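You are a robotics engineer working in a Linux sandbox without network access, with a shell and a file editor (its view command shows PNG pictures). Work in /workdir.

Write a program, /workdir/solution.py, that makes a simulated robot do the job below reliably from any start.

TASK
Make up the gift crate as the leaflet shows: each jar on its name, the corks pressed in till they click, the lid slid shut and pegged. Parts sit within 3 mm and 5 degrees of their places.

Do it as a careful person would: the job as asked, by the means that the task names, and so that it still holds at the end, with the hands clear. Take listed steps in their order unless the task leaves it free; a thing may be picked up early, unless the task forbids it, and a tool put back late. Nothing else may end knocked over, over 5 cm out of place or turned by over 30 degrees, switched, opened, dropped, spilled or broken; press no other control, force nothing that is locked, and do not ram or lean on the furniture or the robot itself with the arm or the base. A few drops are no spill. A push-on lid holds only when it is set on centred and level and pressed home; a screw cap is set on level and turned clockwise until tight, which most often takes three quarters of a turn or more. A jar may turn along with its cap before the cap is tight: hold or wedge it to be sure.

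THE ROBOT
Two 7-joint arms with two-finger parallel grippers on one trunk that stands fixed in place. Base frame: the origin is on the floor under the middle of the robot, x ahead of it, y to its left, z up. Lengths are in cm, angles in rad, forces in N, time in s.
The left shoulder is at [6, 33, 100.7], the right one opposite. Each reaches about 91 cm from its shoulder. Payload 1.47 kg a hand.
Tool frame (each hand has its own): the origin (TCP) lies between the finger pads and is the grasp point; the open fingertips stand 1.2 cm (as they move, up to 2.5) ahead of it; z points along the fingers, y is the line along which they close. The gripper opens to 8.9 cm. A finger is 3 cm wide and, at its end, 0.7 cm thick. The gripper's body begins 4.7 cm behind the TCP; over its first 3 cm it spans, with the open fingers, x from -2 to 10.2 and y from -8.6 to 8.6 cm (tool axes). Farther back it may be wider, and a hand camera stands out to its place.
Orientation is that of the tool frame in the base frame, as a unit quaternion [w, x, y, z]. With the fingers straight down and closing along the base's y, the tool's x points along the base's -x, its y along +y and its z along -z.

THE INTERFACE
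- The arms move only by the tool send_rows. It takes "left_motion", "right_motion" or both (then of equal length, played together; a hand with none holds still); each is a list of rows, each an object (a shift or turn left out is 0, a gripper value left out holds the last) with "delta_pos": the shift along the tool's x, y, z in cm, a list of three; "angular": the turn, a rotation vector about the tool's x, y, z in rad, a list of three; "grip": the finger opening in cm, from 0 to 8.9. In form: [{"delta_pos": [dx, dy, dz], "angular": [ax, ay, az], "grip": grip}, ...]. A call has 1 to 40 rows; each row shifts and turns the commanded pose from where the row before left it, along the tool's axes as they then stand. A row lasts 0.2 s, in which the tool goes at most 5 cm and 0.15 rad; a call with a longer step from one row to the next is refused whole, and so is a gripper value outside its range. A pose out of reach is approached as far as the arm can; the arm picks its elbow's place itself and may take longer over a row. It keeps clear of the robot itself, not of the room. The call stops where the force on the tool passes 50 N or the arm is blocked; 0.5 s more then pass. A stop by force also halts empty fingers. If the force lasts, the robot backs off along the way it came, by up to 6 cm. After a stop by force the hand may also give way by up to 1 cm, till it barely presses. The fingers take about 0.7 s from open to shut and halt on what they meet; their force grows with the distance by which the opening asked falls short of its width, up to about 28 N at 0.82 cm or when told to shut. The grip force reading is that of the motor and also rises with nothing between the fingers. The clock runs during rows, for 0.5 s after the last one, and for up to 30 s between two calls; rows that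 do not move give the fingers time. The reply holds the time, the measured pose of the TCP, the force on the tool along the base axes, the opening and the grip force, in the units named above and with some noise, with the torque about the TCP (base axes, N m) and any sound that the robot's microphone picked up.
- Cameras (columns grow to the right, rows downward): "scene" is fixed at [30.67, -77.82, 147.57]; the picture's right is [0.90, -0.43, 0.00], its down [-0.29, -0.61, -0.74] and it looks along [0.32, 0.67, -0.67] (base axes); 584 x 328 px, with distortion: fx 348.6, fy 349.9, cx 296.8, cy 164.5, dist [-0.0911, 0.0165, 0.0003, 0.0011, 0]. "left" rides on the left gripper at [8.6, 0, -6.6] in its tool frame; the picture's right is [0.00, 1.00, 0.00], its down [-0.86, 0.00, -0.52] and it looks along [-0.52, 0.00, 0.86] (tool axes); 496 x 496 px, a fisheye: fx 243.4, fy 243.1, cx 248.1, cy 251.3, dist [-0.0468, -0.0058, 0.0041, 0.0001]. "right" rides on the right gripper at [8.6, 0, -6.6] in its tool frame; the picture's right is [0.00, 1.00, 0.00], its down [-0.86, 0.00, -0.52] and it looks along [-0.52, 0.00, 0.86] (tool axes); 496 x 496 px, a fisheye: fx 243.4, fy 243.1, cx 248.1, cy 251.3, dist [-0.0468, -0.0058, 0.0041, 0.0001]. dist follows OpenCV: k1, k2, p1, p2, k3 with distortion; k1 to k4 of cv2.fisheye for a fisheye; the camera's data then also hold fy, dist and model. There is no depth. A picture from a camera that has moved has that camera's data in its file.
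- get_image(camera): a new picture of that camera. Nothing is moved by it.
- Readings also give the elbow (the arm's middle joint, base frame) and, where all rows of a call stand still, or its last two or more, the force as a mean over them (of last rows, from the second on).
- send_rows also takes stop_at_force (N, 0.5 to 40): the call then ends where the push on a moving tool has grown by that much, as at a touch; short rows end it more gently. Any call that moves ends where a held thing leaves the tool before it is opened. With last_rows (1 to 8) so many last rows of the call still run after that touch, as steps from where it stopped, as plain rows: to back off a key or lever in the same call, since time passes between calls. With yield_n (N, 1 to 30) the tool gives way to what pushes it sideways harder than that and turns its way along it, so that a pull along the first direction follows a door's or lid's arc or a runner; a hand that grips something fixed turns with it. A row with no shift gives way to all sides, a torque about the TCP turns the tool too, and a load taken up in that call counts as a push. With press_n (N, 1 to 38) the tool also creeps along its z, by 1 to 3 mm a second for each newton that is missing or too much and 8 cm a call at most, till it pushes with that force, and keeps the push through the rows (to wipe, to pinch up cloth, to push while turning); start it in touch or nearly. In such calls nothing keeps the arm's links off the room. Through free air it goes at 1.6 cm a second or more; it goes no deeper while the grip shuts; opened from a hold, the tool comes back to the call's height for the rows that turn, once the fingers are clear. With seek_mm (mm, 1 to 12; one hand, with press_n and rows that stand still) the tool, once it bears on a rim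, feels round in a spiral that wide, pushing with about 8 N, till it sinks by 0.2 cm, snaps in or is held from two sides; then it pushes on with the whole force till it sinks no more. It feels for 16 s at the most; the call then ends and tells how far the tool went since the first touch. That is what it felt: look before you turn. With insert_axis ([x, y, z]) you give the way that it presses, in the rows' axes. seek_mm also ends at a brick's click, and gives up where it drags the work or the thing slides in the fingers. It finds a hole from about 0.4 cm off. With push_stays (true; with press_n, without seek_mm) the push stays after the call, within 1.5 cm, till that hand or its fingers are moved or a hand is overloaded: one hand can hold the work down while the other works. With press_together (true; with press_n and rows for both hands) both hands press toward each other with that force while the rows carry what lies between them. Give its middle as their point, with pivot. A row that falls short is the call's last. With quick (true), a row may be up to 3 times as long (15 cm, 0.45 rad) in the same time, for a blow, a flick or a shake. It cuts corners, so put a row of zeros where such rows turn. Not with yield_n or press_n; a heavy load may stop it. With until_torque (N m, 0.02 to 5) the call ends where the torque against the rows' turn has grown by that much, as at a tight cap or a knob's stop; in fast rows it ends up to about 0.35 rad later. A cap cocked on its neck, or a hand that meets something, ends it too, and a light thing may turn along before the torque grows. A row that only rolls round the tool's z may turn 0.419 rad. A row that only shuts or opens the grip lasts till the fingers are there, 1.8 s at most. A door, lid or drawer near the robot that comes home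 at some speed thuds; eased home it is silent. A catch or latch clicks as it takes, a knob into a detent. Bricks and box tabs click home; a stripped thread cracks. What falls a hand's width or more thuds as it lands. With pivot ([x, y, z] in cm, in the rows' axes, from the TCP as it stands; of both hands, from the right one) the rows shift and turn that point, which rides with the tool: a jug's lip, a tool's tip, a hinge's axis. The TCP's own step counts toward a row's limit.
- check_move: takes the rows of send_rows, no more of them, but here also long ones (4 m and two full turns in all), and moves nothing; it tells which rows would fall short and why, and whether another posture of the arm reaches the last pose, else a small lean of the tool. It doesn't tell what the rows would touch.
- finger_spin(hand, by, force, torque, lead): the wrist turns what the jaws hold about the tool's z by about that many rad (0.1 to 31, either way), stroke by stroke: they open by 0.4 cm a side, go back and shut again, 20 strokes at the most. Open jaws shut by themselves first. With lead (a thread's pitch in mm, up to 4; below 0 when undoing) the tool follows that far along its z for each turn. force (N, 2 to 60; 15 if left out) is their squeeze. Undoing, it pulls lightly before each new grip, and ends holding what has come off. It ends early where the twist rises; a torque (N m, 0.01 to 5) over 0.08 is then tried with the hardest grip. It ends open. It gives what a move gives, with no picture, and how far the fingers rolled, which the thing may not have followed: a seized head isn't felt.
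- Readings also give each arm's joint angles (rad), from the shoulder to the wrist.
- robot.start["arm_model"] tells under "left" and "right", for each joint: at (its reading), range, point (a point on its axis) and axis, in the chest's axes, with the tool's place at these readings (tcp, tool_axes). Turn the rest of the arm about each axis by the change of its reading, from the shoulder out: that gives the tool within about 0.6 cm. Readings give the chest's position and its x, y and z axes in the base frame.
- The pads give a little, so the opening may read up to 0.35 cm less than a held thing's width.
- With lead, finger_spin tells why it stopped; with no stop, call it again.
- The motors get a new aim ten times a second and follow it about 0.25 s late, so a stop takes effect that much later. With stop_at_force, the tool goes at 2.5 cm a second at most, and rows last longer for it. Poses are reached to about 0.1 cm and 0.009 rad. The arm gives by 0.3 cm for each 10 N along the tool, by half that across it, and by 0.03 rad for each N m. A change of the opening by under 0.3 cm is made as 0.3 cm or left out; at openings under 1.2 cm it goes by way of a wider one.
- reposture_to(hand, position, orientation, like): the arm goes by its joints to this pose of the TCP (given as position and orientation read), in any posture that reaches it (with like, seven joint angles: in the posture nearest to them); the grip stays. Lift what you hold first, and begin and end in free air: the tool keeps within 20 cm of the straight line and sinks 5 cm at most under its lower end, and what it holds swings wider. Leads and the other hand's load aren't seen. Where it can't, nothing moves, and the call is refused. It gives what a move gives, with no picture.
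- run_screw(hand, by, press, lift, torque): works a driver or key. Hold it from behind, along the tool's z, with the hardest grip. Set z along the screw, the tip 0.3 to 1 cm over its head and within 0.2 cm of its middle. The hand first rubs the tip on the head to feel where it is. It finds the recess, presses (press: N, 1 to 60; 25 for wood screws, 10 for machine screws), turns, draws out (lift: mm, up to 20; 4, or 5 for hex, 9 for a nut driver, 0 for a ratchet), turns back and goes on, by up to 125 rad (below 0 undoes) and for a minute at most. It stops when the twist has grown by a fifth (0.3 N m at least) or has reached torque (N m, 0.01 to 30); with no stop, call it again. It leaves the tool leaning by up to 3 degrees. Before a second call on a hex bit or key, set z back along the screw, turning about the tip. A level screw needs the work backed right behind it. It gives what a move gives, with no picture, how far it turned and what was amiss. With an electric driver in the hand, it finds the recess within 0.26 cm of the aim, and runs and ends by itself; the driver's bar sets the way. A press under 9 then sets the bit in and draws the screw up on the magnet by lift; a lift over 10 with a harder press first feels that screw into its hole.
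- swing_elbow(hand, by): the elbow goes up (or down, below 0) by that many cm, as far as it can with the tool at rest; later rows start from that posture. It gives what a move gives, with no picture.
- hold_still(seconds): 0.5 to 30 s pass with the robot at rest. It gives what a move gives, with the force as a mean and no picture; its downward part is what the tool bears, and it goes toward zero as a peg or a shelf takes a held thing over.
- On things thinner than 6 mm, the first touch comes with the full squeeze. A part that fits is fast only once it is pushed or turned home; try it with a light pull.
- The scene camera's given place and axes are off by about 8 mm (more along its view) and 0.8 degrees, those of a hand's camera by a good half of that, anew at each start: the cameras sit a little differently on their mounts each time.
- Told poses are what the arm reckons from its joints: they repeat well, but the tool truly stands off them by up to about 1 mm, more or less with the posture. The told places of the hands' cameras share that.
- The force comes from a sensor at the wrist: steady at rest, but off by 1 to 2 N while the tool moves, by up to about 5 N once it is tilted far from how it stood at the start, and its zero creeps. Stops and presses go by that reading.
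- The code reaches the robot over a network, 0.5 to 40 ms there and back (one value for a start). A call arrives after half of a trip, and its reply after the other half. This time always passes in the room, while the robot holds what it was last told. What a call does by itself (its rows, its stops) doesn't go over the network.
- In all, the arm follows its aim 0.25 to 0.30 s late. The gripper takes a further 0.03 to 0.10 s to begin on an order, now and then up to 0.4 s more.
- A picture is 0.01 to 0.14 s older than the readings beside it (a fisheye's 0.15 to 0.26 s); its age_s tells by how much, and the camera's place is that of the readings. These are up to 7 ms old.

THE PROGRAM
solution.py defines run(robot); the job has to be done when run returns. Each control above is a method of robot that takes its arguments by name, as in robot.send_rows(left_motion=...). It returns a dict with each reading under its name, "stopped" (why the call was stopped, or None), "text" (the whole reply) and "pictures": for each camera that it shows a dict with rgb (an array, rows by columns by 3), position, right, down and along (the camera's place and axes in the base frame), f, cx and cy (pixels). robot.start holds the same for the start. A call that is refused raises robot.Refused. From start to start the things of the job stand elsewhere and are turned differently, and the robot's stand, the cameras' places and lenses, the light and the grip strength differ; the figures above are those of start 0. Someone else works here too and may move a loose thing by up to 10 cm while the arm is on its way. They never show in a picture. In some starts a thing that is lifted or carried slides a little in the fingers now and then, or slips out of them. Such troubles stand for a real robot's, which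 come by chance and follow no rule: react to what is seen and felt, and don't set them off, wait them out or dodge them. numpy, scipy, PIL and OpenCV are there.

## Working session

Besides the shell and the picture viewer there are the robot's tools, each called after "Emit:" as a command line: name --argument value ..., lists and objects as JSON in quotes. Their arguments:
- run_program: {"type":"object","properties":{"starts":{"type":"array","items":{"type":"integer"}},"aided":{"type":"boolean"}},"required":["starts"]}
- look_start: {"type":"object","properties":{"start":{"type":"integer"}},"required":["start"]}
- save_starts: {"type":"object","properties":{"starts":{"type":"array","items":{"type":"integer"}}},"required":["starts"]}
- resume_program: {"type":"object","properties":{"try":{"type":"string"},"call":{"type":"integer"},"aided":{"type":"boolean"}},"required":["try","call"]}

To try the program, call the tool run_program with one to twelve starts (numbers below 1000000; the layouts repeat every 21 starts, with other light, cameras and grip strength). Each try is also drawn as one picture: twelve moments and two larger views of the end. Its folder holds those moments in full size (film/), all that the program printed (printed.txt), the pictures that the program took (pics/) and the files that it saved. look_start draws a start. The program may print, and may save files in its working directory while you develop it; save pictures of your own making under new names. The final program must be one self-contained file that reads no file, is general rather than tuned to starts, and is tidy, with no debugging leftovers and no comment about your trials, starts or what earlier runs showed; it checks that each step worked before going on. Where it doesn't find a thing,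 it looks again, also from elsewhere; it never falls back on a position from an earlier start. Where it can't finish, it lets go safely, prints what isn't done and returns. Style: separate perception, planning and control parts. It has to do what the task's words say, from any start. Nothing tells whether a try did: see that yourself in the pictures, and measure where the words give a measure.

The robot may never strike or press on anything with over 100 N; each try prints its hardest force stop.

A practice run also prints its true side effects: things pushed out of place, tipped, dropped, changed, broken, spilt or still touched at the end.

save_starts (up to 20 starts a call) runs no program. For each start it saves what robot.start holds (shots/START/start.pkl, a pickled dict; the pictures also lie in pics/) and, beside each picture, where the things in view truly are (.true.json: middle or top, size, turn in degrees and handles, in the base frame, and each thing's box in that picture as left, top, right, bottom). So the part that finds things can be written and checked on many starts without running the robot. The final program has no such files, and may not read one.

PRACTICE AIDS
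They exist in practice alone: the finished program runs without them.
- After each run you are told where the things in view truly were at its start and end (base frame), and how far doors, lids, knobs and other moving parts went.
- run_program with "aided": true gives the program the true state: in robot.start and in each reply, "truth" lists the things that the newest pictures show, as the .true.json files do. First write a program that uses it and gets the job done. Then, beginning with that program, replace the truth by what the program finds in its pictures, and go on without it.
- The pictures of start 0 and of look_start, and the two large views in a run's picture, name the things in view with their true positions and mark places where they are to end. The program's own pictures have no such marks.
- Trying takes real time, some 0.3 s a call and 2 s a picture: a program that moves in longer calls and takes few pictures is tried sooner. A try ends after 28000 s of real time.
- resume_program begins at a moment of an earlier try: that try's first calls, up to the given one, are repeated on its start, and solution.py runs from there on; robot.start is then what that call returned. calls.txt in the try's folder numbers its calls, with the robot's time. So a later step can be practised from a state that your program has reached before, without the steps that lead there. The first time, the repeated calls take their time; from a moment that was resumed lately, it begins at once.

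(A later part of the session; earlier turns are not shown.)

```bash
cd /workdir; wc -l src/*.py; ls runs | tail -20
```

```text
    15 src/00_head.py
   228 src/10_geometry.py
   277 src/20_kit.py
   359 src/30_perception.py
   184 src/33_fallen.py
   125 src/35_scene.py
   379 src/40_planning.py
   118 src/45_rescue.py
   197 src/50_control.py
   135 src/55_survey.py
   406 src/60_job.py
  2423 total
020_start38
020_start39
020_start40
020_start42
020_start43
020_start44
020_start47
021_start24
022_start48
022_start49
022_start50
022_start51
022_start52
022_start53
023_start50
023_start51
023_start52
023_start53
023_start54
023_start55
```

```bash
cd /workdir; cat src/60_job.py
```

```text
# ======================================================================================
# The job
# ======================================================================================

SET_DOWN_OFFSETS = list(product(np.arange(-0.75, 0.8, 0.25), repeat=2))
CORK_OFFSETS = list(product((-0.15, 0.0, 0.15), repeat=2))
JAR_DEPTHS, CORK_DEPTHS, PEG_DEPTHS = (1.4, 1.1, 0.9, 0.7), (1.0, 0.8, 0.6), (1.3, 1.0)
JAR_TOLERANCE = 0.14
TRIES = 6


class Job:
    def __init__(self, robot):
        self.scene = Scene()
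        self.crate = self.scene.crate = self.scene.add("crate", CRATE, Frame.upright(70.0, 0.0, TABLE_TOP, -np.pi / 2))
        self.arms = Arms(robot, self.scene)
        self.eyes = Surveyor(self.arms, self.scene)
        self.base = self.crate    # what things are being put into: the crate, and at the end its lid
        self.origin = None        # where the thing in hand was taken from

    # ---- taking and leaving ----

    def take(self, thing, plan):
        """Takes a thing as planned, after a last look from just above it; gives the hand."""
        def clear(by):
            return (thing.frame @ plan.grip).shifted(way * (depth + by))

        hand, pose = self.arms.use(plan.side), thing.frame @ plan.grip
        way = way_out(pose.R)
        depth = np.clip(((thing.frame(thing.shape.hull) - pose(tip_ahead(plan.width) * UP)) @ way).max(), 1.2, 3.0)
        hand.travel(clear(2.5), plan.opening)
        try:
            need(self.scene.review(hand.look(), thing), f"the {thing.name} or a neighbour has moved")
            hand.move(clear(1.0), pace=1.0)
            pose, thing.lost = thing.frame @ plan.grip, True
            need(hand.creep(pose, 6.0) or np.linalg.norm(hand.pose.p - pose.p) < 0.2,
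                 f"the fingers met something on their way to the {thing.name}")
            need(hand.close_on(plan), f"the fingers did not close on the {thing.name}")
        except Mishap:
            thing.failed_grips += [pose] * thing.lost
            hand.move(clear(2.5), pace=1.0)
            raise
        hand.hold, hand.held_width = plan.grip.inverse(), hand.opening
        hand.hold.p[::2] -= pose.local(hand.pose.p)[::2]
        self.scene.held, self.origin = thing, thing.frame
        hand.rise(2.0 * (thing is not self.crate), 0.8)
        return hand

    def leave(self, hand, slack=RELEASE_SLACK, carrier=None, rise=3.0):
        thing, hand.hold, self.scene.held = self.scene.held, None, None
        thing.set(thing.frame, carrier)
        hand.grip(hand.opening + slack)
        hand.rise(rise)

    def set_down(self, hand, frame):
        """Stands what the hand holds on the table or in its stand."""
        thing = self.scene.held
        hand.travel(frame.raised(3.0) @ hand.hold.inverse())
        if thing.shape.stand and frame.tilt < 0.01:
            self.eyes.check_hold(hand)
        pose = frame @ hand.hold.inverse()
        hand.move(pose.raised(3.0), pace=1.0)
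        if hand.creep(pose.raised(0.4), 3.0):
            hand.creep(pose.raised(-0.4), 3.0, 0.1)
        self.leave(hand, GRASP_SLACK)
        thing.set(frame)

    def hand_over(self, giver, pinch, plan):
        """Passes what one hand holds out to the other; gives the other."""
        thing, taker = self.scene.held, self.arms.other(giver)
        pose = thing.frame @ plan.grip
        taker.travel(pose.shifted(-7.0 * pose.R[:, 2]), plan.opening)
        if not (taker.creep(pose, 4.0, 0.4) and taker.close_on(plan)):
            taker.back_off(7.0)
            raise Mishap(f"the {thing.name} could not be passed over")
        giver.hold = None
        giver.grip(pinch.opening)
        giver.back_off(7.0)
        taker.hold, taker.held_width = plan.grip.inverse(), taker.opening
        self.origin = thing.home if thing.stand else plan.journey[-1]
        giver.park()
        return taker

    def retrieve(self, thing, options):
        """Gets a thing, however it lies, into a hand by one of the options; gives the hand and the option.

        Failing that it only gets the thing out into the open, and gives nothing.
        """
        plan = plan_taking(self.scene, thing, options)
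        if plan:
            return self.take(thing, plan), plan
        pinches = plan_pinches(self.scene, thing)
        handover = plan_handover(thing.shape, pinches, options)
        if handover:
            pinch, plan, meeting = handover
            giver = self.take(thing, pinch)
            giver.travel(meeting @ pinch.grip)
            return self.hand_over(giver, pinch, plan), plan
        for pinch in pinches[:20]:
            frame = plan_layout(self.scene, thing, pinch)
            if frame:
                self.set_down(self.take(thing, pinch), frame)
                return None, None
        way = plan_shove(self.scene, thing)
        need(way is not None, f"no way to get at the {thing.name}")
        self.shove(thing, way, 0.0)
        thing.set(thing.frame.shifted(way))
        return None, None

    def aim(self, hand, place):
        """The tool's pose that has what it holds at a place in the crate."""
        return self.base.frame @ place @ hand.hold.inverse()

    def hover(self, hand, place, check_hold=True):
        """Brings what the hand holds over a place in the crate, following the crate if it has moved."""
        for _ in range(3):
            hand.travel(self.aim(hand, place))
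            if self.scene.track(hand.look(), self.base):
                if check_hold:
                    self.eyes.check_hold(hand)
                return hand.move(self.aim(hand, place), pace=1.0)
            self.eyes.locate(self.crate, hand)
            self.arms.use(hand.side)
        raise Mishap("the crate can't be made out")

    def lower(self, hand, place, force):
        """Lowers what the hand holds onto a place till it bears; gives how far above the place it stays."""
        if hand.creep(self.aim(hand, place.raised(0.5)), force, 0.3):
            hand.creep(self.aim(hand, place.raised(-0.3)), force, 0.1)
        return self.above(hand, place)

    def above(self, hand, place):
        return hand.pose.p[2] - self.aim(hand, place).p[2]

    # ---- round things ----

    def fetch(self, thing, foot, depths, offsets=((0.0, 0.0),), max_drop=0.0):
        """Takes a round thing that is to go to a foot in the crate; gives the hand and where to let go.

        One that has fallen over, or that no hand can bring there at once, is first stood on the table.
        """
        scene = self.scene
        for _ in range(5):
            self.eyes.locate(thing)
            target = Berth(scene, thing, self.base.frame @ Frame(foot), thing.shape.width + RELEASE_SLACK, (0.25, 0.12),
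                           offsets, max_drop)
            if thing.upright:
                thing.set(Frame(thing.frame.p))
                plan, halfway = plan_move(scene, thing, target, depths)
                hand, plan = (self.take(thing, plan), plan) if plan else self.retrieve(thing, [])
            else:
                halfway = thing.shape is not PEG
                if halfway:
                    spots = need(free_spots(scene, thing, MIDDLE + (3.0, 8.0, 0.0), 3.6), "the table is crowded")
                    target = source_berth(scene, thing, Frame(spots[0]))
                hand, plan = self.retrieve(thing, round_options(target, depths))
            if hand and not halfway:
                return hand, self.base.frame.inverse() @ plan.journey[-1]
            if hand:
                self.set_down(hand, plan.journey[-1])
        raise Mishap(f"the {thing.name} could not be brought over")

    def shove(self, thing, way, opening):
        """Draws a thing along a way with the fingertips on its top."""
        hand = self.bear_on(thing, opening, way)
        hand.press(4.0, 1.0, way)
        hand.rise(3.0)

    def bear_on(self, thing, opening, way=0.0):
        """Sets the fingertips of a hand on a thing's top; gives the hand."""
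        plan = need(plan_press(self.scene, thing, opening, way), f"no way to get at the {thing.name}")
        hand = self.arms.use(plan.side)
        hand.travel(plan.pose.raised(3.0), grip=opening)
        need(not hand.creep(plan.pose.raised(0.7), 3.0) or not hand.creep(plan.pose.raised(-0.5), 3.0, 0.1),
             f"the {thing.name} is not under the fingers")
        return hand

    def measure_jar(self, jar):
        """Sees where a jar stands in the crate; gives the thing that makes its top."""
        scene = self.scene
        cork = scene.cork_on(jar)
        for back, yaw in ((6.0, None), (8.0, 0.6), (8.0, -0.6)):
            hand = self.arms.nearer(self.crate.frame.p * (1, 0, 0) + (0, 4 - jar.local.p[0], 0))
            view = hand.look_at(jar.frame.p, 20.0, yaw, back)
            if not scene.track(view, self.crate):
                self.eyes.locate(self.crate)
            elif scene.track(view, cork or jar, 1.1):
                jar.local = Frame((*(cork or jar).local.p[:2], FLOOR))
                return cork or jar
        raise Mishap(f"the {jar.name} is not seen in its cell")

    # ---- the steps ----

    def wake(self):
        for hand in self.arms.hands.values():
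            hand.reposture(PARKED[hand.side])

    def bring_crate_near(self):
        self.eyes.locate(self.crate)
        plan = plan_drag(self.scene)
        if plan:
            hand = self.take(self.crate, plan)
            hand.creep(plan.journey[-1] @ hand.hold.inverse(), 15.0, 0.5, 0.02)
            self.leave(hand, 1.2)
            self.crate.set(Frame.upright(*self.crate.frame.p[:2], TABLE_TOP, self.crate.frame.yaw))
            self.eyes.locate(self.crate, hand)

    def fit_divider(self, shape, seat):
        divider = min(self.scene.loose(shape), key=lambda thing: thing.upright and not thing.lost)
        self.eyes.locate(divider)
        hand, plan = self.retrieve(divider, divider_options(self.scene, divider, seat))
        need(hand, f"the {divider.name} had to be got into the open")
        above, askew, square, down = (self.crate.frame.inverse() @ frame for frame in plan.journey)
        for _ in range(3):
            self.hover(hand, above)
            if hand.creep(self.aim(hand, askew), 3.0, 0.4) and hand.creep(self.aim(hand, square), 10.0):
                self.scene.track(hand.look(), self.crate)
                hand.move(self.aim(hand, square), pace=1.0)
                if self.lower(hand, down, 6.0) < 0.3:
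                    self.leave(hand, 1.3, self.crate)
                    divider.local = down
                    return
            hand.rise(-self.above(hand, above), 0.5)
        raise Mishap(f"the {divider.name} did not go down its guides")

    def pack_jar(self, name):
        jar = self.scene.of(JARS[name])[0]
        if jar.lost:
            self.eyes.locate(jar)
        if jar.upright and np.linalg.norm(jar.frame.p - self.crate.frame(CELLS[name])) < 1.6:
            return jar.set(jar.frame, self.crate)
        hand, place = self.fetch(jar, CELLS[name], JAR_DEPTHS, SET_DOWN_OFFSETS, 0.45)
        for failed in (False, True, True):
            self.hover(hand, place.raised(RIM + 0.9 - FLOOR), failed)
            if hand.creep(self.aim(hand, place.raised(1.2)), 5.0, 0.5):
                hand.move(self.aim(hand, place.raised(1.0)), pace=1.0)
                hand.creep(self.aim(hand, place.raised(-0.1 if place.p[2] < FLOOR + 0.1 else 0.0)), 3.0, 0.12)
                self.leave(hand, carrier=self.crate, rise=4.0)
                jar.local = Frame((*place.p[:2], FLOOR))
                return
        raise Mishap(f"the {jar.name} caught on its way in")

    def centre_jar(self, name):
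        """The fingers leave no room to set a jar down in the middle of every cell, so it is drawn there by its top."""
        jar = self.scene.of(JARS[name])[0]
        drag = way = np.zeros(3)
        for count in range(5):
            top = self.measure_jar(jar)
            lag, way = drag - way, self.crate.frame(CELLS[name]) - jar.frame.p
            if np.linalg.norm(way) < JAR_TOLERANCE * (1 + 0.15 * count):
                return
            drag = way + (np.clip(lag + 0.7 * way, -0.3, 0.3) if count else 0.1 * unit(way))
            self.shove(top, drag, 2.4)
        raise Mishap(f"the {jar.name} stays off its name")

    def set_cork(self, name):
        cork, jar = self.scene.loose(CORK)[0], self.scene.of(JARS[name])[0]
        seat = jar.local.p + UP * (OPEN_HEIGHT - CORK_PLUG + 0.15)
        hand, place = self.fetch(cork, seat, CORK_DEPTHS, CORK_OFFSETS)
        for failed in (False, True, True):
            self.hover(hand, place.raised(4.2), failed)
            hand.creep(self.aim(hand, place.raised(1.2)), 5.0, 0.5)
            if self.lower(hand, place, 6.0) < 0.35:
                self.leave(hand, carrier=self.crate)
                cork.local = Frame(seat)
                return
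        raise Mishap(f"the cork does not enter the {jar.name}")

    def press_cork(self, name):
        jar = self.scene.of(JARS[name])[0]
        cork = self.measure_jar(jar)
        hand = self.bear_on(cork, 0.0)
        heard = hand.clicks
        for force in (20.0, 30.0, 37.0):
            hand.press(force)
            if hand.clicks > heard:
                break
        hand.rise(3.0)
        need(hand.clicks > heard, f"the cork of the {jar.name} did not click")
        cork.local = jar.local.raised(OPEN_HEIGHT - CORK_PLUG)

    def brace(self, hand):
        """Stands shut fingers just behind the crate's high end, so that it can't slide away from the lid."""
        def pose():
            tips = self.crate.frame((CRATE.plan[:, 0].min() - FINGER_THICK - 0.25, 0.0, 4.7))
            return need(plan_touch(hand.side, tips, self.crate.frame.yaw + np.pi / 2), "the crate's end is out of reach")

        need(self.scene.track(hand.look_at(self.crate.frame.p, 24.0), self.crate), "the crate has moved")
        hand.travel(pose().raised(5.0), grip=0.0)
        need(hand.creep(pose(), 4.0, 0.5), "the fingers met something behind the crate")

    def start_lid(self):
        """Lays the lid's leading edge on the crate's low end and feeds it into the grooves till they carry it."""
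        def along(out, up):
            return self.aim(hand, LID_SHUT.shifted((out, 0.0, up)))

        lid = self.scene.of(LID)[0]
        self.eyes.locate(self.crate)
        self.eyes.locate(lid)
        hand = self.take(lid, need(plan_lid(self.scene, lid), "no way to bring the lid to the crate"))
        for sink in (0.05, 0.3, -0.15):
            hand.travel(along(LID_TRAVEL + 2.0, 0.7))
            self.eyes.check_hold(hand)
            self.brace(self.arms.other(hand))
            hand.move(along(LID_TRAVEL + 2.0, 0.7), pace=1.0)
            if hand.creep(along(LID_TRAVEL - 1.3, 0.7), 3.0, 0.2):
                hand.creep(along(LID_TRAVEL - 1.3, -sink), 4.0, 0.1)
                if hand.creep(along(LID_TRAVEL - 4.0, -sink), 4.0, 0.15) and hand.creep(along(LID_TRAVEL - 9.0, 0.0), 5.0):
                    self.leave(hand, 1.2, self.crate)
                    lid.local = LID_SHUT.shifted((LID_TRAVEL - 9.0, 0.0, 0.0))
                    return
            hand.creep(along(LID_TRAVEL + 2.0, 0.0), 10.0)
        raise Mishap("the lid does not enter its grooves")

    def shut_lid(self):
        """Pushes the lid home with one finger; ungripped, it follows its grooves without wedging."""
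        lid = self.scene.of(LID)[0]
        for _ in range(3):
            self.eyes.locate(self.crate, self.arms.hands["right"])
            view = self.arms.hands["right"].look_at(lid.frame((2.0, 0, 0)), 20.0)
            self.scene.track(view, self.crate)
            need(self.scene.track(view, lid), "the lid is not in its grooves")
            out = lid.local.p[0] - LID_SHUT.p[0]
            if out < 0.15:
                self.base = lid
                return
            plan = need(plan_lid(self.scene, lid), "no way to get at the lid")
            hand = self.arms.hands[plan.side]
            self.brace(self.arms.other(hand))
            start, end = (self.crate.frame @ LID_SHUT.shifted((x, 0.0, 0.2)) @ plan.grip for x in (out, -1.6))
            hand.travel(start.raised(3.0), grip=plan.opening)
            need(hand.creep(start), "the fingers met something on their way to the lid")
            for _ in range(4):
                hand.creep(end, 7.0, 0.5)
                left = (hand.pose.p - end.p) @ self.crate.frame.R[:, 0]
                hand.move(end.shifted((left + 0.6) * self.crate.frame.R[:, 0]), pace=0.5)
                if left < 1.0:
                    break
            lid.local = LID_SHUT.shifted((max(0.0, left - 0.7), 0.0, 0.0))
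            hand.rise(3.0)
            self.arms.use(hand.side)
        raise Mishap("the lid does not shut")

    def set_peg(self, hole):
        peg = self.scene.loose(PEG)[0]
        hand, place = self.fetch(peg, np.array([BAR_X, hole[1], BAR_TOP - PEG_SHANK]), PEG_DEPTHS)
        for _ in range(3):
            self.hover(hand, place.raised(PEG_SHANK + 1.2))
            if self.lower(hand, place, 4.0) > PEG_SHANK - 0.6:
                hand.press(10.0, seek_mm=5.0)
            if self.above(hand, place) < PEG_SHANK - 0.6:
                hand.press(10.0, 1.0 + 1.5 * max(0.0, self.above(hand, place)))
            if self.above(hand, place) < 0.45:
                self.leave(hand, 0.8, self.crate)
                return
            hand.rise(PEG_SHANK + 1.2 - self.above(hand, place), 0.5)
        raise Mishap("the peg does not go into its hole")

    def steps(self):
        """The leaflet's steps in order, as (what it is, method, arguments)."""
        steps = [("getting ready", self.wake)]
        steps += [(f"calibrating the {side} camera", self.eyes.calibrate, side) for side in SIDES[::-1]]
        steps += [("finding the parts", self.eyes.survey), ("bringing the crate within reach", self.bring_crate_near),
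                  ("the long divider", self.fit_divider, LONG_DIVIDER, Frame((0, 0, FLOOR)))]
        steps += [(f"short divider {k + 2}", self.fit_divider, SHORT_DIVIDER, Frame.upright(k * PITCH, 0, FLOOR, np.pi / 2))
                  for k in (-1, 0, 1)]
        steps += [("bringing the crate within reach", self.bring_crate_near)]
        for name in CELLS:
            steps += [(f"the {name} jar", step, name) for step in (self.pack_jar, self.centre_jar)]
        for name in FRONT_ROW:
            steps += [(f"the {name} jar's cork", step, name) for step in (self.set_cork, self.press_cork)]
        steps += [("the last check of the jars", self.centre_jar, name) for name in CELLS]
        steps += [("the lid", self.start_lid), ("the lid", self.shut_lid)]
        return steps + [(f"peg {k + 1}", self.set_peg, hole) for k, hole in enumerate(HOLES)]

    def let_go(self):
        """Puts back what is in a hand, and takes both hands out of the way."""
        for hand in sorted(self.arms.hands.values(), key=lambda hand: hand.hold is not None):
            if hand.hold:
                self.set_down(hand, self.origin)
            hand.park()

    def attempt(self, what, step, *arguments):
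        """Tries a step several times; tells whether it worked."""
        for count in range(TRIES + 1):
            try:
                if count:
                    self.let_go()
                if count < TRIES:
                    step(*arguments)
                    return True
            except Mishap as mishap:
                print(f"Trouble with {what}: {mishap}.")
        return False

    def run(self):
        steps = self.steps()
        while steps and self.attempt(*steps[0]):
            steps.pop(0)
        self.attempt("clearing the hands", self.let_go)
        undone = ", ".join(dict.fromkeys(what for what, *_ in steps))
        print(f"Not done: {undone}." if steps else "The crate is made up.")


def run(robot):
    Job(robot).run()
```

```bash
cd /workdir; cat src/50_control.py src/45_rescue.py
```

```text
# ======================================================================================
# Control
# ======================================================================================

class Mishap(Exception):
    """A try at a step went wrong; the step may be tried again."""


def need(result, otherwise):
    if not result:
        raise Mishap(otherwise)
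    return result


class Hand:
    """Moves one arm and keeps its latest readings."""

    def __init__(self, robot, side, scene):
        self.robot, self.side, self.scene = robot, side, scene
        self.reply = robot.start
        self.mount_error = np.zeros(6)
        self.height_error = 0.0
        self.hold = None         # the frame of what it carries, in the tool frame
        self.held_width = 0.0
        self.clicks = 0          # how many clicks were heard during its moves
        self.aimed = self.pose   # the commanded pose, which the next rows go on from

    def reading(self, name):
        return self.reply[f"{self.side}_{name}"]

    @property
    def pose(self):
        w, x, y, z = self.reading("orientation")
        return Frame(self.reading("position"), Rotation.from_quat([x, y, z, w]).as_matrix()).raised(-self.height_error)

    @property
    def opening(self):
        return max(0.0, float(self.reading("grip_width")))

    def call(self, control, **arguments):
        try:
            self.reply = getattr(self.robot, control)(**arguments)
        except self.robot.Refused as refusal:
            raise Mishap(f"a move of the {self.side} arm was refused: {refusal}") from refusal
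        self.aimed = self.pose
        self.clicks += bool(re.search(r"heard:.*(snap|click)", self.reply["text"]))
        if self.hold:
            self.follow_load()

    def follow_load(self):
        thing = self.scene.held
        thing.set(self.pose @ self.hold)
        told = f"({self.side} hand): the held thing left" in (self.reply["stopped"] or "")
        if told or self.opening < max(self.held_width - 0.5, 0.12):
            thing.lost, self.hold, self.scene.held = True, None, None
            raise Mishap(f"the {thing.name} slipped out of the fingers")

    def send(self, rows, goal=None, **options):
        """Plays the rows, which lead to the goal if one is given; tells whether they ran to their end."""
        for first in range(0, len(rows), 40):
            self.call("send_rows", **{f"{self.side}_motion": rows[first:first + 40]}, **options)
            if self.reply["stopped"]:
                return False
        if goal and np.linalg.norm(goal.p - self.pose.p) < 0.3:
            self.aimed = pose_between(goal, self.pose, 0.25, self.side)
        return True

    def rows_through(self, poses, pace, turn_pace=0.135):
        """Rows from the present pose through the given ones, easing in and out of each leg."""
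        rows, here = [], self.aimed
        for goal in poses:
            start, span = here, pose_numbers(goal, self.side) - pose_numbers(here, self.side)
            length = max(np.linalg.norm(span[:3]) / pace, np.linalg.norm(span[3:]) / turn_pace)
            count = int(np.ceil(length)) + (2 if length > 1 else 0) or 1
            weights = np.minimum(1.0, np.minimum(np.arange(count) + 1, count - np.arange(count)) / 2.5)
            for share in np.cumsum(weights) / weights.sum():
                there = pose_between(start, goal, share, self.side)
                step = here.inverse() @ there
                rows.append({"delta_pos": step.p.tolist(), "angular": turn_vector(step.R).tolist()})
                here = there
        return rows

    def move(self, *poses, pace=4.0, grip=None):
        """Goes through the poses; what it is left short by, as after a push, is made up for."""
        for legs in (poses, poses[-1:]):
            rows = self.rows_through(legs, pace) + [{}, {}]
            if grip is not None:
                rows[0]["grip"] = float(grip)
            need(self.send(rows, poses[-1]), f"the {self.side} arm was stopped")
            if not 0.3 < np.linalg.norm(self.pose.p - poses[-1].p) < 3.5 or np.linalg.norm(self.reading("wrist_force")) > 8:
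                break

    def back_off(self, length):
        self.move(self.aimed.shifted(-length * self.aimed.R[:, 2]), pace=1.5)

    def close_on(self, plan):
        """Shuts the fingers; tells whether they hold something as wide as planned, and else opens them again."""
        self.grip(0.0)
        if self.reply["stopped"]:
            self.grip(0.0)
        holds = abs(self.opening - plan.width) < min(0.35, plan.width / 2)
        if not holds:
            self.grip(plan.opening)
        return holds

    def rise(self, height, pace=1.0):
        self.move(self.aimed.raised(height), pace=pace)

    def points(self, *openings):
        """The edges of the gripper and of its load, in the tool frame."""
        points = hand_points(self.opening, *openings)
        if self.hold:
            load = self.hold(self.scene.held.shape.hull)
            points = np.vstack([points, load, load + SAG * UP])
        return points

    def head_for(self, goal, grip=None):
        """Goes to a pose over everything that stands in the way; tells whether the arm got there."""
        points = self.points() if grip is None else self.points(grip)
        *lift, goal = route(self.scene, self.side, self.pose, goal, points)
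        if grip is not None and lift and self.opening < grip - 0.3:
            self.move(lift.pop(0))
        self.move(*lift, goal, pace=2.5 if self.hold else 4.0, grip=grip)
        return np.linalg.norm(self.pose.p - goal.p) < 0.6

    def travel(self, goal, grip=None):
        """Goes to a pose; an arm that falls short of it tries again from a fresh posture."""
        if not self.head_for(goal, grip):
            self.head_for(PARKED[self.side])
            self.reposture(PARKED[self.side])
            need(self.head_for(goal, grip), f"the {self.side} arm falls short")

    def creep(self, goal, force=5.0, pace=0.3, turn_pace=0.04):
        """Goes slowly till it is there or touches something; tells whether it got there."""
        return self.send(self.rows_through([goal], pace, turn_pace) + [{}], goal, stop_at_force=force)

    def press(self, force, seconds=2.0, drag=None, **options):
        """Pushes straight down with a force, then drags sideways if asked; starts in touch or nearly."""
        rows = [{} for _ in range(int(seconds / 0.2))]
        if drag is not None:
            rows += self.rows_through([self.aimed.shifted(drag)], 0.08) + [{}, {}]
        self.send(rows, press_n=force, insert_axis=(-self.pose.R[2]).tolist(), **options)

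    def grip(self, opening):
        self.send([{"grip": float(opening)}, {}], self.aimed)

    def reposture(self, pose):
        """Goes to a pose with the elbow up and the shoulder well inside its range."""
        sign = 1 if self.side == "right" else -1
        ahead = bearing(self.side, pose.p)
        like = [sign * ahead, 0.4, 0.0, 1.8, 0.0, 0.9, sign * wrap(ahead - tool_angles(pose.R)[0])]
        x, y, z, w = Rotation.from_matrix(pose.R).as_quat()
        self.call("reposture_to", hand=self.side, position=pose.raised(self.height_error).p.tolist(),
                  orientation=[w, x, y, z], like=like)

    @property
    def contorted(self):
        """Whether the arm has drifted into a posture that costs it reach, as with its wrist bent backwards."""
        joints = self.reading("joint angles")
        return joints[5] < 0.1 or abs(joints[4]) > 1.8 or abs(joints[2]) > 1.5

    def park(self):
        there = np.linalg.norm(self.pose.p - PARKED[self.side].p) < 2 or self.head_for(PARKED[self.side])
        if self.contorted or not there:
            self.reposture(PARKED[self.side])

    def look(self, pose=None, grip=None):
        """A view from as near a pose as the arm gets."""
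        if pose:
            self.head_for(pose, grip)
        picture = self.robot.get_image(camera=self.side)["pictures"][self.side]
        return View(picture, self.pose.p, self.opening, self.mount_error)

    def look_at(self, point, height=22.0, yaw=None, back=0.0):
        pose = viewpoint(self.scene, self.side, self.points(0.0, WIDE_OPEN), point, height, yaw, back)
        return self.look(pose, None if self.hold else WIDE_OPEN)


class Arms:
    """The two hands, which mostly work one at a time."""

    def __init__(self, robot, scene):
        self.hands = {side: Hand(robot, side, scene) for side in SIDES}

    def other(self, hand):
        return next(other for other in self.hands.values() if other is not hand)

    def use(self, side):
        """The hand on one side, with the other one out of its way."""
        hand = self.hands[side]
        self.other(hand).park()
        if hand.contorted and not hand.hold:
            hand.park()
        return hand

    def nearer(self, point):
        return self.use("left" if point[1] > 4 else "right")


def pinch_poses(frame, point, closings, width, depths):
    """Tool poses that have a point of a thing between the pads, as stacks of places, axes and costs.

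    Flat sides that lie a little askew may also be met with level fingers.
    """
    ways = closings @ frame.R.T
    lines = [(y, y) for y in ways if abs(y[2]) < 0.8]
    if closings is not ACROSS:
        lines += [(y, unit(y * (1, 1, share))) for y in ways if 0.03 < abs(y[2]) < 0.5 for share in (0.5, 0.0)]
    if not lines:
        return None
    k, lean, depth, aside = np.array(list(product(range(len(lines)), PINCH_LEANS, depths, PAD_PLACES))).T
    true, ys = np.moveaxis(np.array(lines)[k.astype(int)], 1, 0)
    zs = unit(ys * ys[:, 2:] - UP)
    axes = np.stack([np.cross(ys, zs), ys, zs], -1) @ turn(lean[:, None] * (0, 1, 0))
    askew = np.abs((true * zs).sum(1))
    ahead = depth + askew * width / 2 - tip_ahead(width)
    p = frame(point) + axes[..., 2] * ahead[:, None] + axes[..., 0] * aside[:, None]
    lift = TABLE_TOP - 0.08 - (turned(hand_points(width), axes)[..., 2].min(1) + p[:, 2])
    slant = np.abs(ys[:, 2]) * np.where(lift > -0.15, 7.0, 1.5)
    costs = 0.8 * np.abs(lean) + slant + 4.0 * askew + 0.3 * np.abs(aside) + 0.8 * (depths[0] - depth)
    return p + UP * np.clip(lift, 0.0, 0.2)[:, None], axes, costs


def plan_pinches(scene, thing, shift=0.0):
    """The ways to pinch a thing however it lies, the cheapest first."""
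    frame, shape, pinches = thing.frame.shifted(shift), thing.shape, []
    rooms = [(cost, slack, Relief(scene.solids(without=thing), margin, TABLE_TOP - 0.12))
             for cost, slack, margin in ((0.0, GRASP_SLACK, 0.35), (0.8, 0.7, 0.1))]
    for base, point, closings, width, depths in shape.pinches:
        poses = pinch_poses(frame, point, closings, width, depths)
        if not poses:
            continue
        p, axes, costs = poses
        hull = (frame(shape.hull) - p[:, None]) @ axes
        fits = np.min([solid.gap(hull).min(1) for solid in hand_solids(width + 0.4)], 0) > 0
        for side in SIDES:
            twist = np.abs(wrap(np.arctan2(axes[:, 1, 0], axes[:, 0, 0]) - bearing(side, frame.p) / 2))
            untried = fits.copy()
            for cost, slack, relief in rooms:
                able = untried & can_take(side, relief, p, axes, hand_points(width, width + slack))
                untried &= ~able
                pinches += [Option(base + cost + costs[k] + 0.25 * twist[k], side, width=width, opening=width + slack,
                                   grip=frame.inverse() @ Frame(p[k], axes[k])) for k in np.flatnonzero(able)]
    return sorted(pinches, key=lambda pinch: pinch.cost + 2.0 * thing.eluded(frame @ pinch.grip))


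def plan_handover(shape, pinches, options):
    """A pinch for one hand, an option for the other to take the thing over by, and the frame that they meet in."""
    plans, takers = [], {option.side for option in options}
    for pinch, option in product([pinch for pinch in pinches if takers - {pinch.side}][:300], options):
        taker = pinch.grip.inverse() @ option.grip
        if option.side == pinch.side or taker.R[2, 2] > 0.5:
            continue
        points = taker(np.vstack([hand_points(option.width, option.opening) - back * UP for back in (0.0, 1.5, 4.0)]))
        gap = np.inf
        for solid in hand_solids(pinch.width) + hand_solids(pinch.opening):
            gap = min(gap, solid.gap(points).min()) if gap > 0.15 else gap
        if gap > 0.15:
            cost, meeting = plan_meeting(shape, pinch, option)
            if meeting:
                plans.append((cost + pinch.cost + option.cost + 2.0 * max(0.0, 0.7 - gap), pinch, option, meeting))
        if len(plans) == 400:
            break
    return min(plans, key=lambda plan: plan[0])[1:] if plans else None


def plan_meeting(shape, *holds):
    """A frame for a thing in which each of two hands comes at it from its own side and from above, and its cost."""
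    holds = sorted(holds, key=lambda hold: hold.side)
    left, right = (hold.grip.R[:, 2] for hold in holds)
    across = unit(right - left)
    ahead = unit(np.cross(across, (0.31, 0.57, 0.76)))
    spins = np.array(list(product(np.radians((0, -20, 20)), np.radians(np.arange(0, 360, 10)))))
    axes = Rotation.from_euler("ZY", spins).as_matrix() @ np.array([ahead, across, np.cross(ahead, across)])
    feet = MIDDLE * (1, 0, 0) - axes @ shape.sketch.middle
    points = np.vstack([shape.hull] + [hold.grip(hand_points(hold.opening)) for hold in holds])
    feet[:, 2] = TABLE_TOP + RIM + 2 * CARRY_GAP - turned(points, axes)[..., 2].min(1)
    costs = 0.5 * np.abs(spins[:, 0])
    for hold in holds:
        p, tool = feet + axes @ hold.grip.p, axes @ hold.grip.R
        forearm = turn_z(bearing(hold.side, MIDDLE)) @ (0.94, 0.0, -0.34) @ tool
        twist = np.abs(np.arctan2(forearm[:, 1], forearm[:, 0]))
        able = (stretch(hold.side, p, tool) < MAX_STRETCH - 3) & (tool[:, 2, 2] < 0.1) & (twist < 2.3) & (forearm[:, 2] < 0.85)
        costs += np.where(able, 0.3 * twist ** 2 + 2.0 * np.abs(tool[:, 0, 2]) + tool[:, 2, 2], np.inf)
    best = costs.argmin()
    return costs[best], Frame(feet[best], axes[best]) if np.isfinite(costs[best]) else None


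def plan_layout(scene, thing, pinch):
    """A frame in the open where a pinched thing can be let go, the same way up as it lay."""
    relief = Relief(scene.solids(without=thing), 1.8, TABLE_TOP - 1.0)
    points = np.vstack([thing.shape.hull, pinch.grip(hand_points(pinch.width, pinch.opening))])
    near = MIDDLE + (3.0, 12.0 if pinch.side == "left" else -12.0, 0.0)
    for spot, yaw in product(free_spots(scene, thing, near, 3.2), np.radians((0, 25, -25, 50, -50, 75, -75, 100, -100))):
        axes = turn_z(yaw) @ thing.frame.R
        frame = Frame(spot - axes @ thing.shape.sketch.middle, axes)
        frame = frame.raised(TABLE_TOP - frame(points)[:, 2].min())
        pose = frame @ pinch.grip
        if relief.room(frame(points)) > 0 and within_reach(pinch.side, pose.p, pose.R, RIM + 1):
            return frame
    return None


def plan_shove(scene, thing):
    """The shortest way to draw a hemmed-in thing to where it can be pinched, or else the way to the most room."""
    solids, hull = scene.solids(without=thing), thing.frame(thing.shape.hull)
    tight, wide = Relief(solids, 0.0), Relief(solids, 1.2)
    room, free = min(tight.room(hull), 0.0), []
    for length in (0.5, 1.0, 1.6, 2.5):
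        ways = [way for way in ring(length, 0.0, 8) if min(tight.room(hull + k * way) for k in (0.4, 0.7, 1.0)) > room - 0.2]
        counts = [len(plan_pinches(scene, thing, way)) for way in ways]
        if any(counts):
            return 1.3 * ways[np.argmax(counts)]
        free += ways
    return max(free, key=lambda way: np.minimum(wide.room((hull + way)[:, None]), 0.0).sum(), default=None)
```

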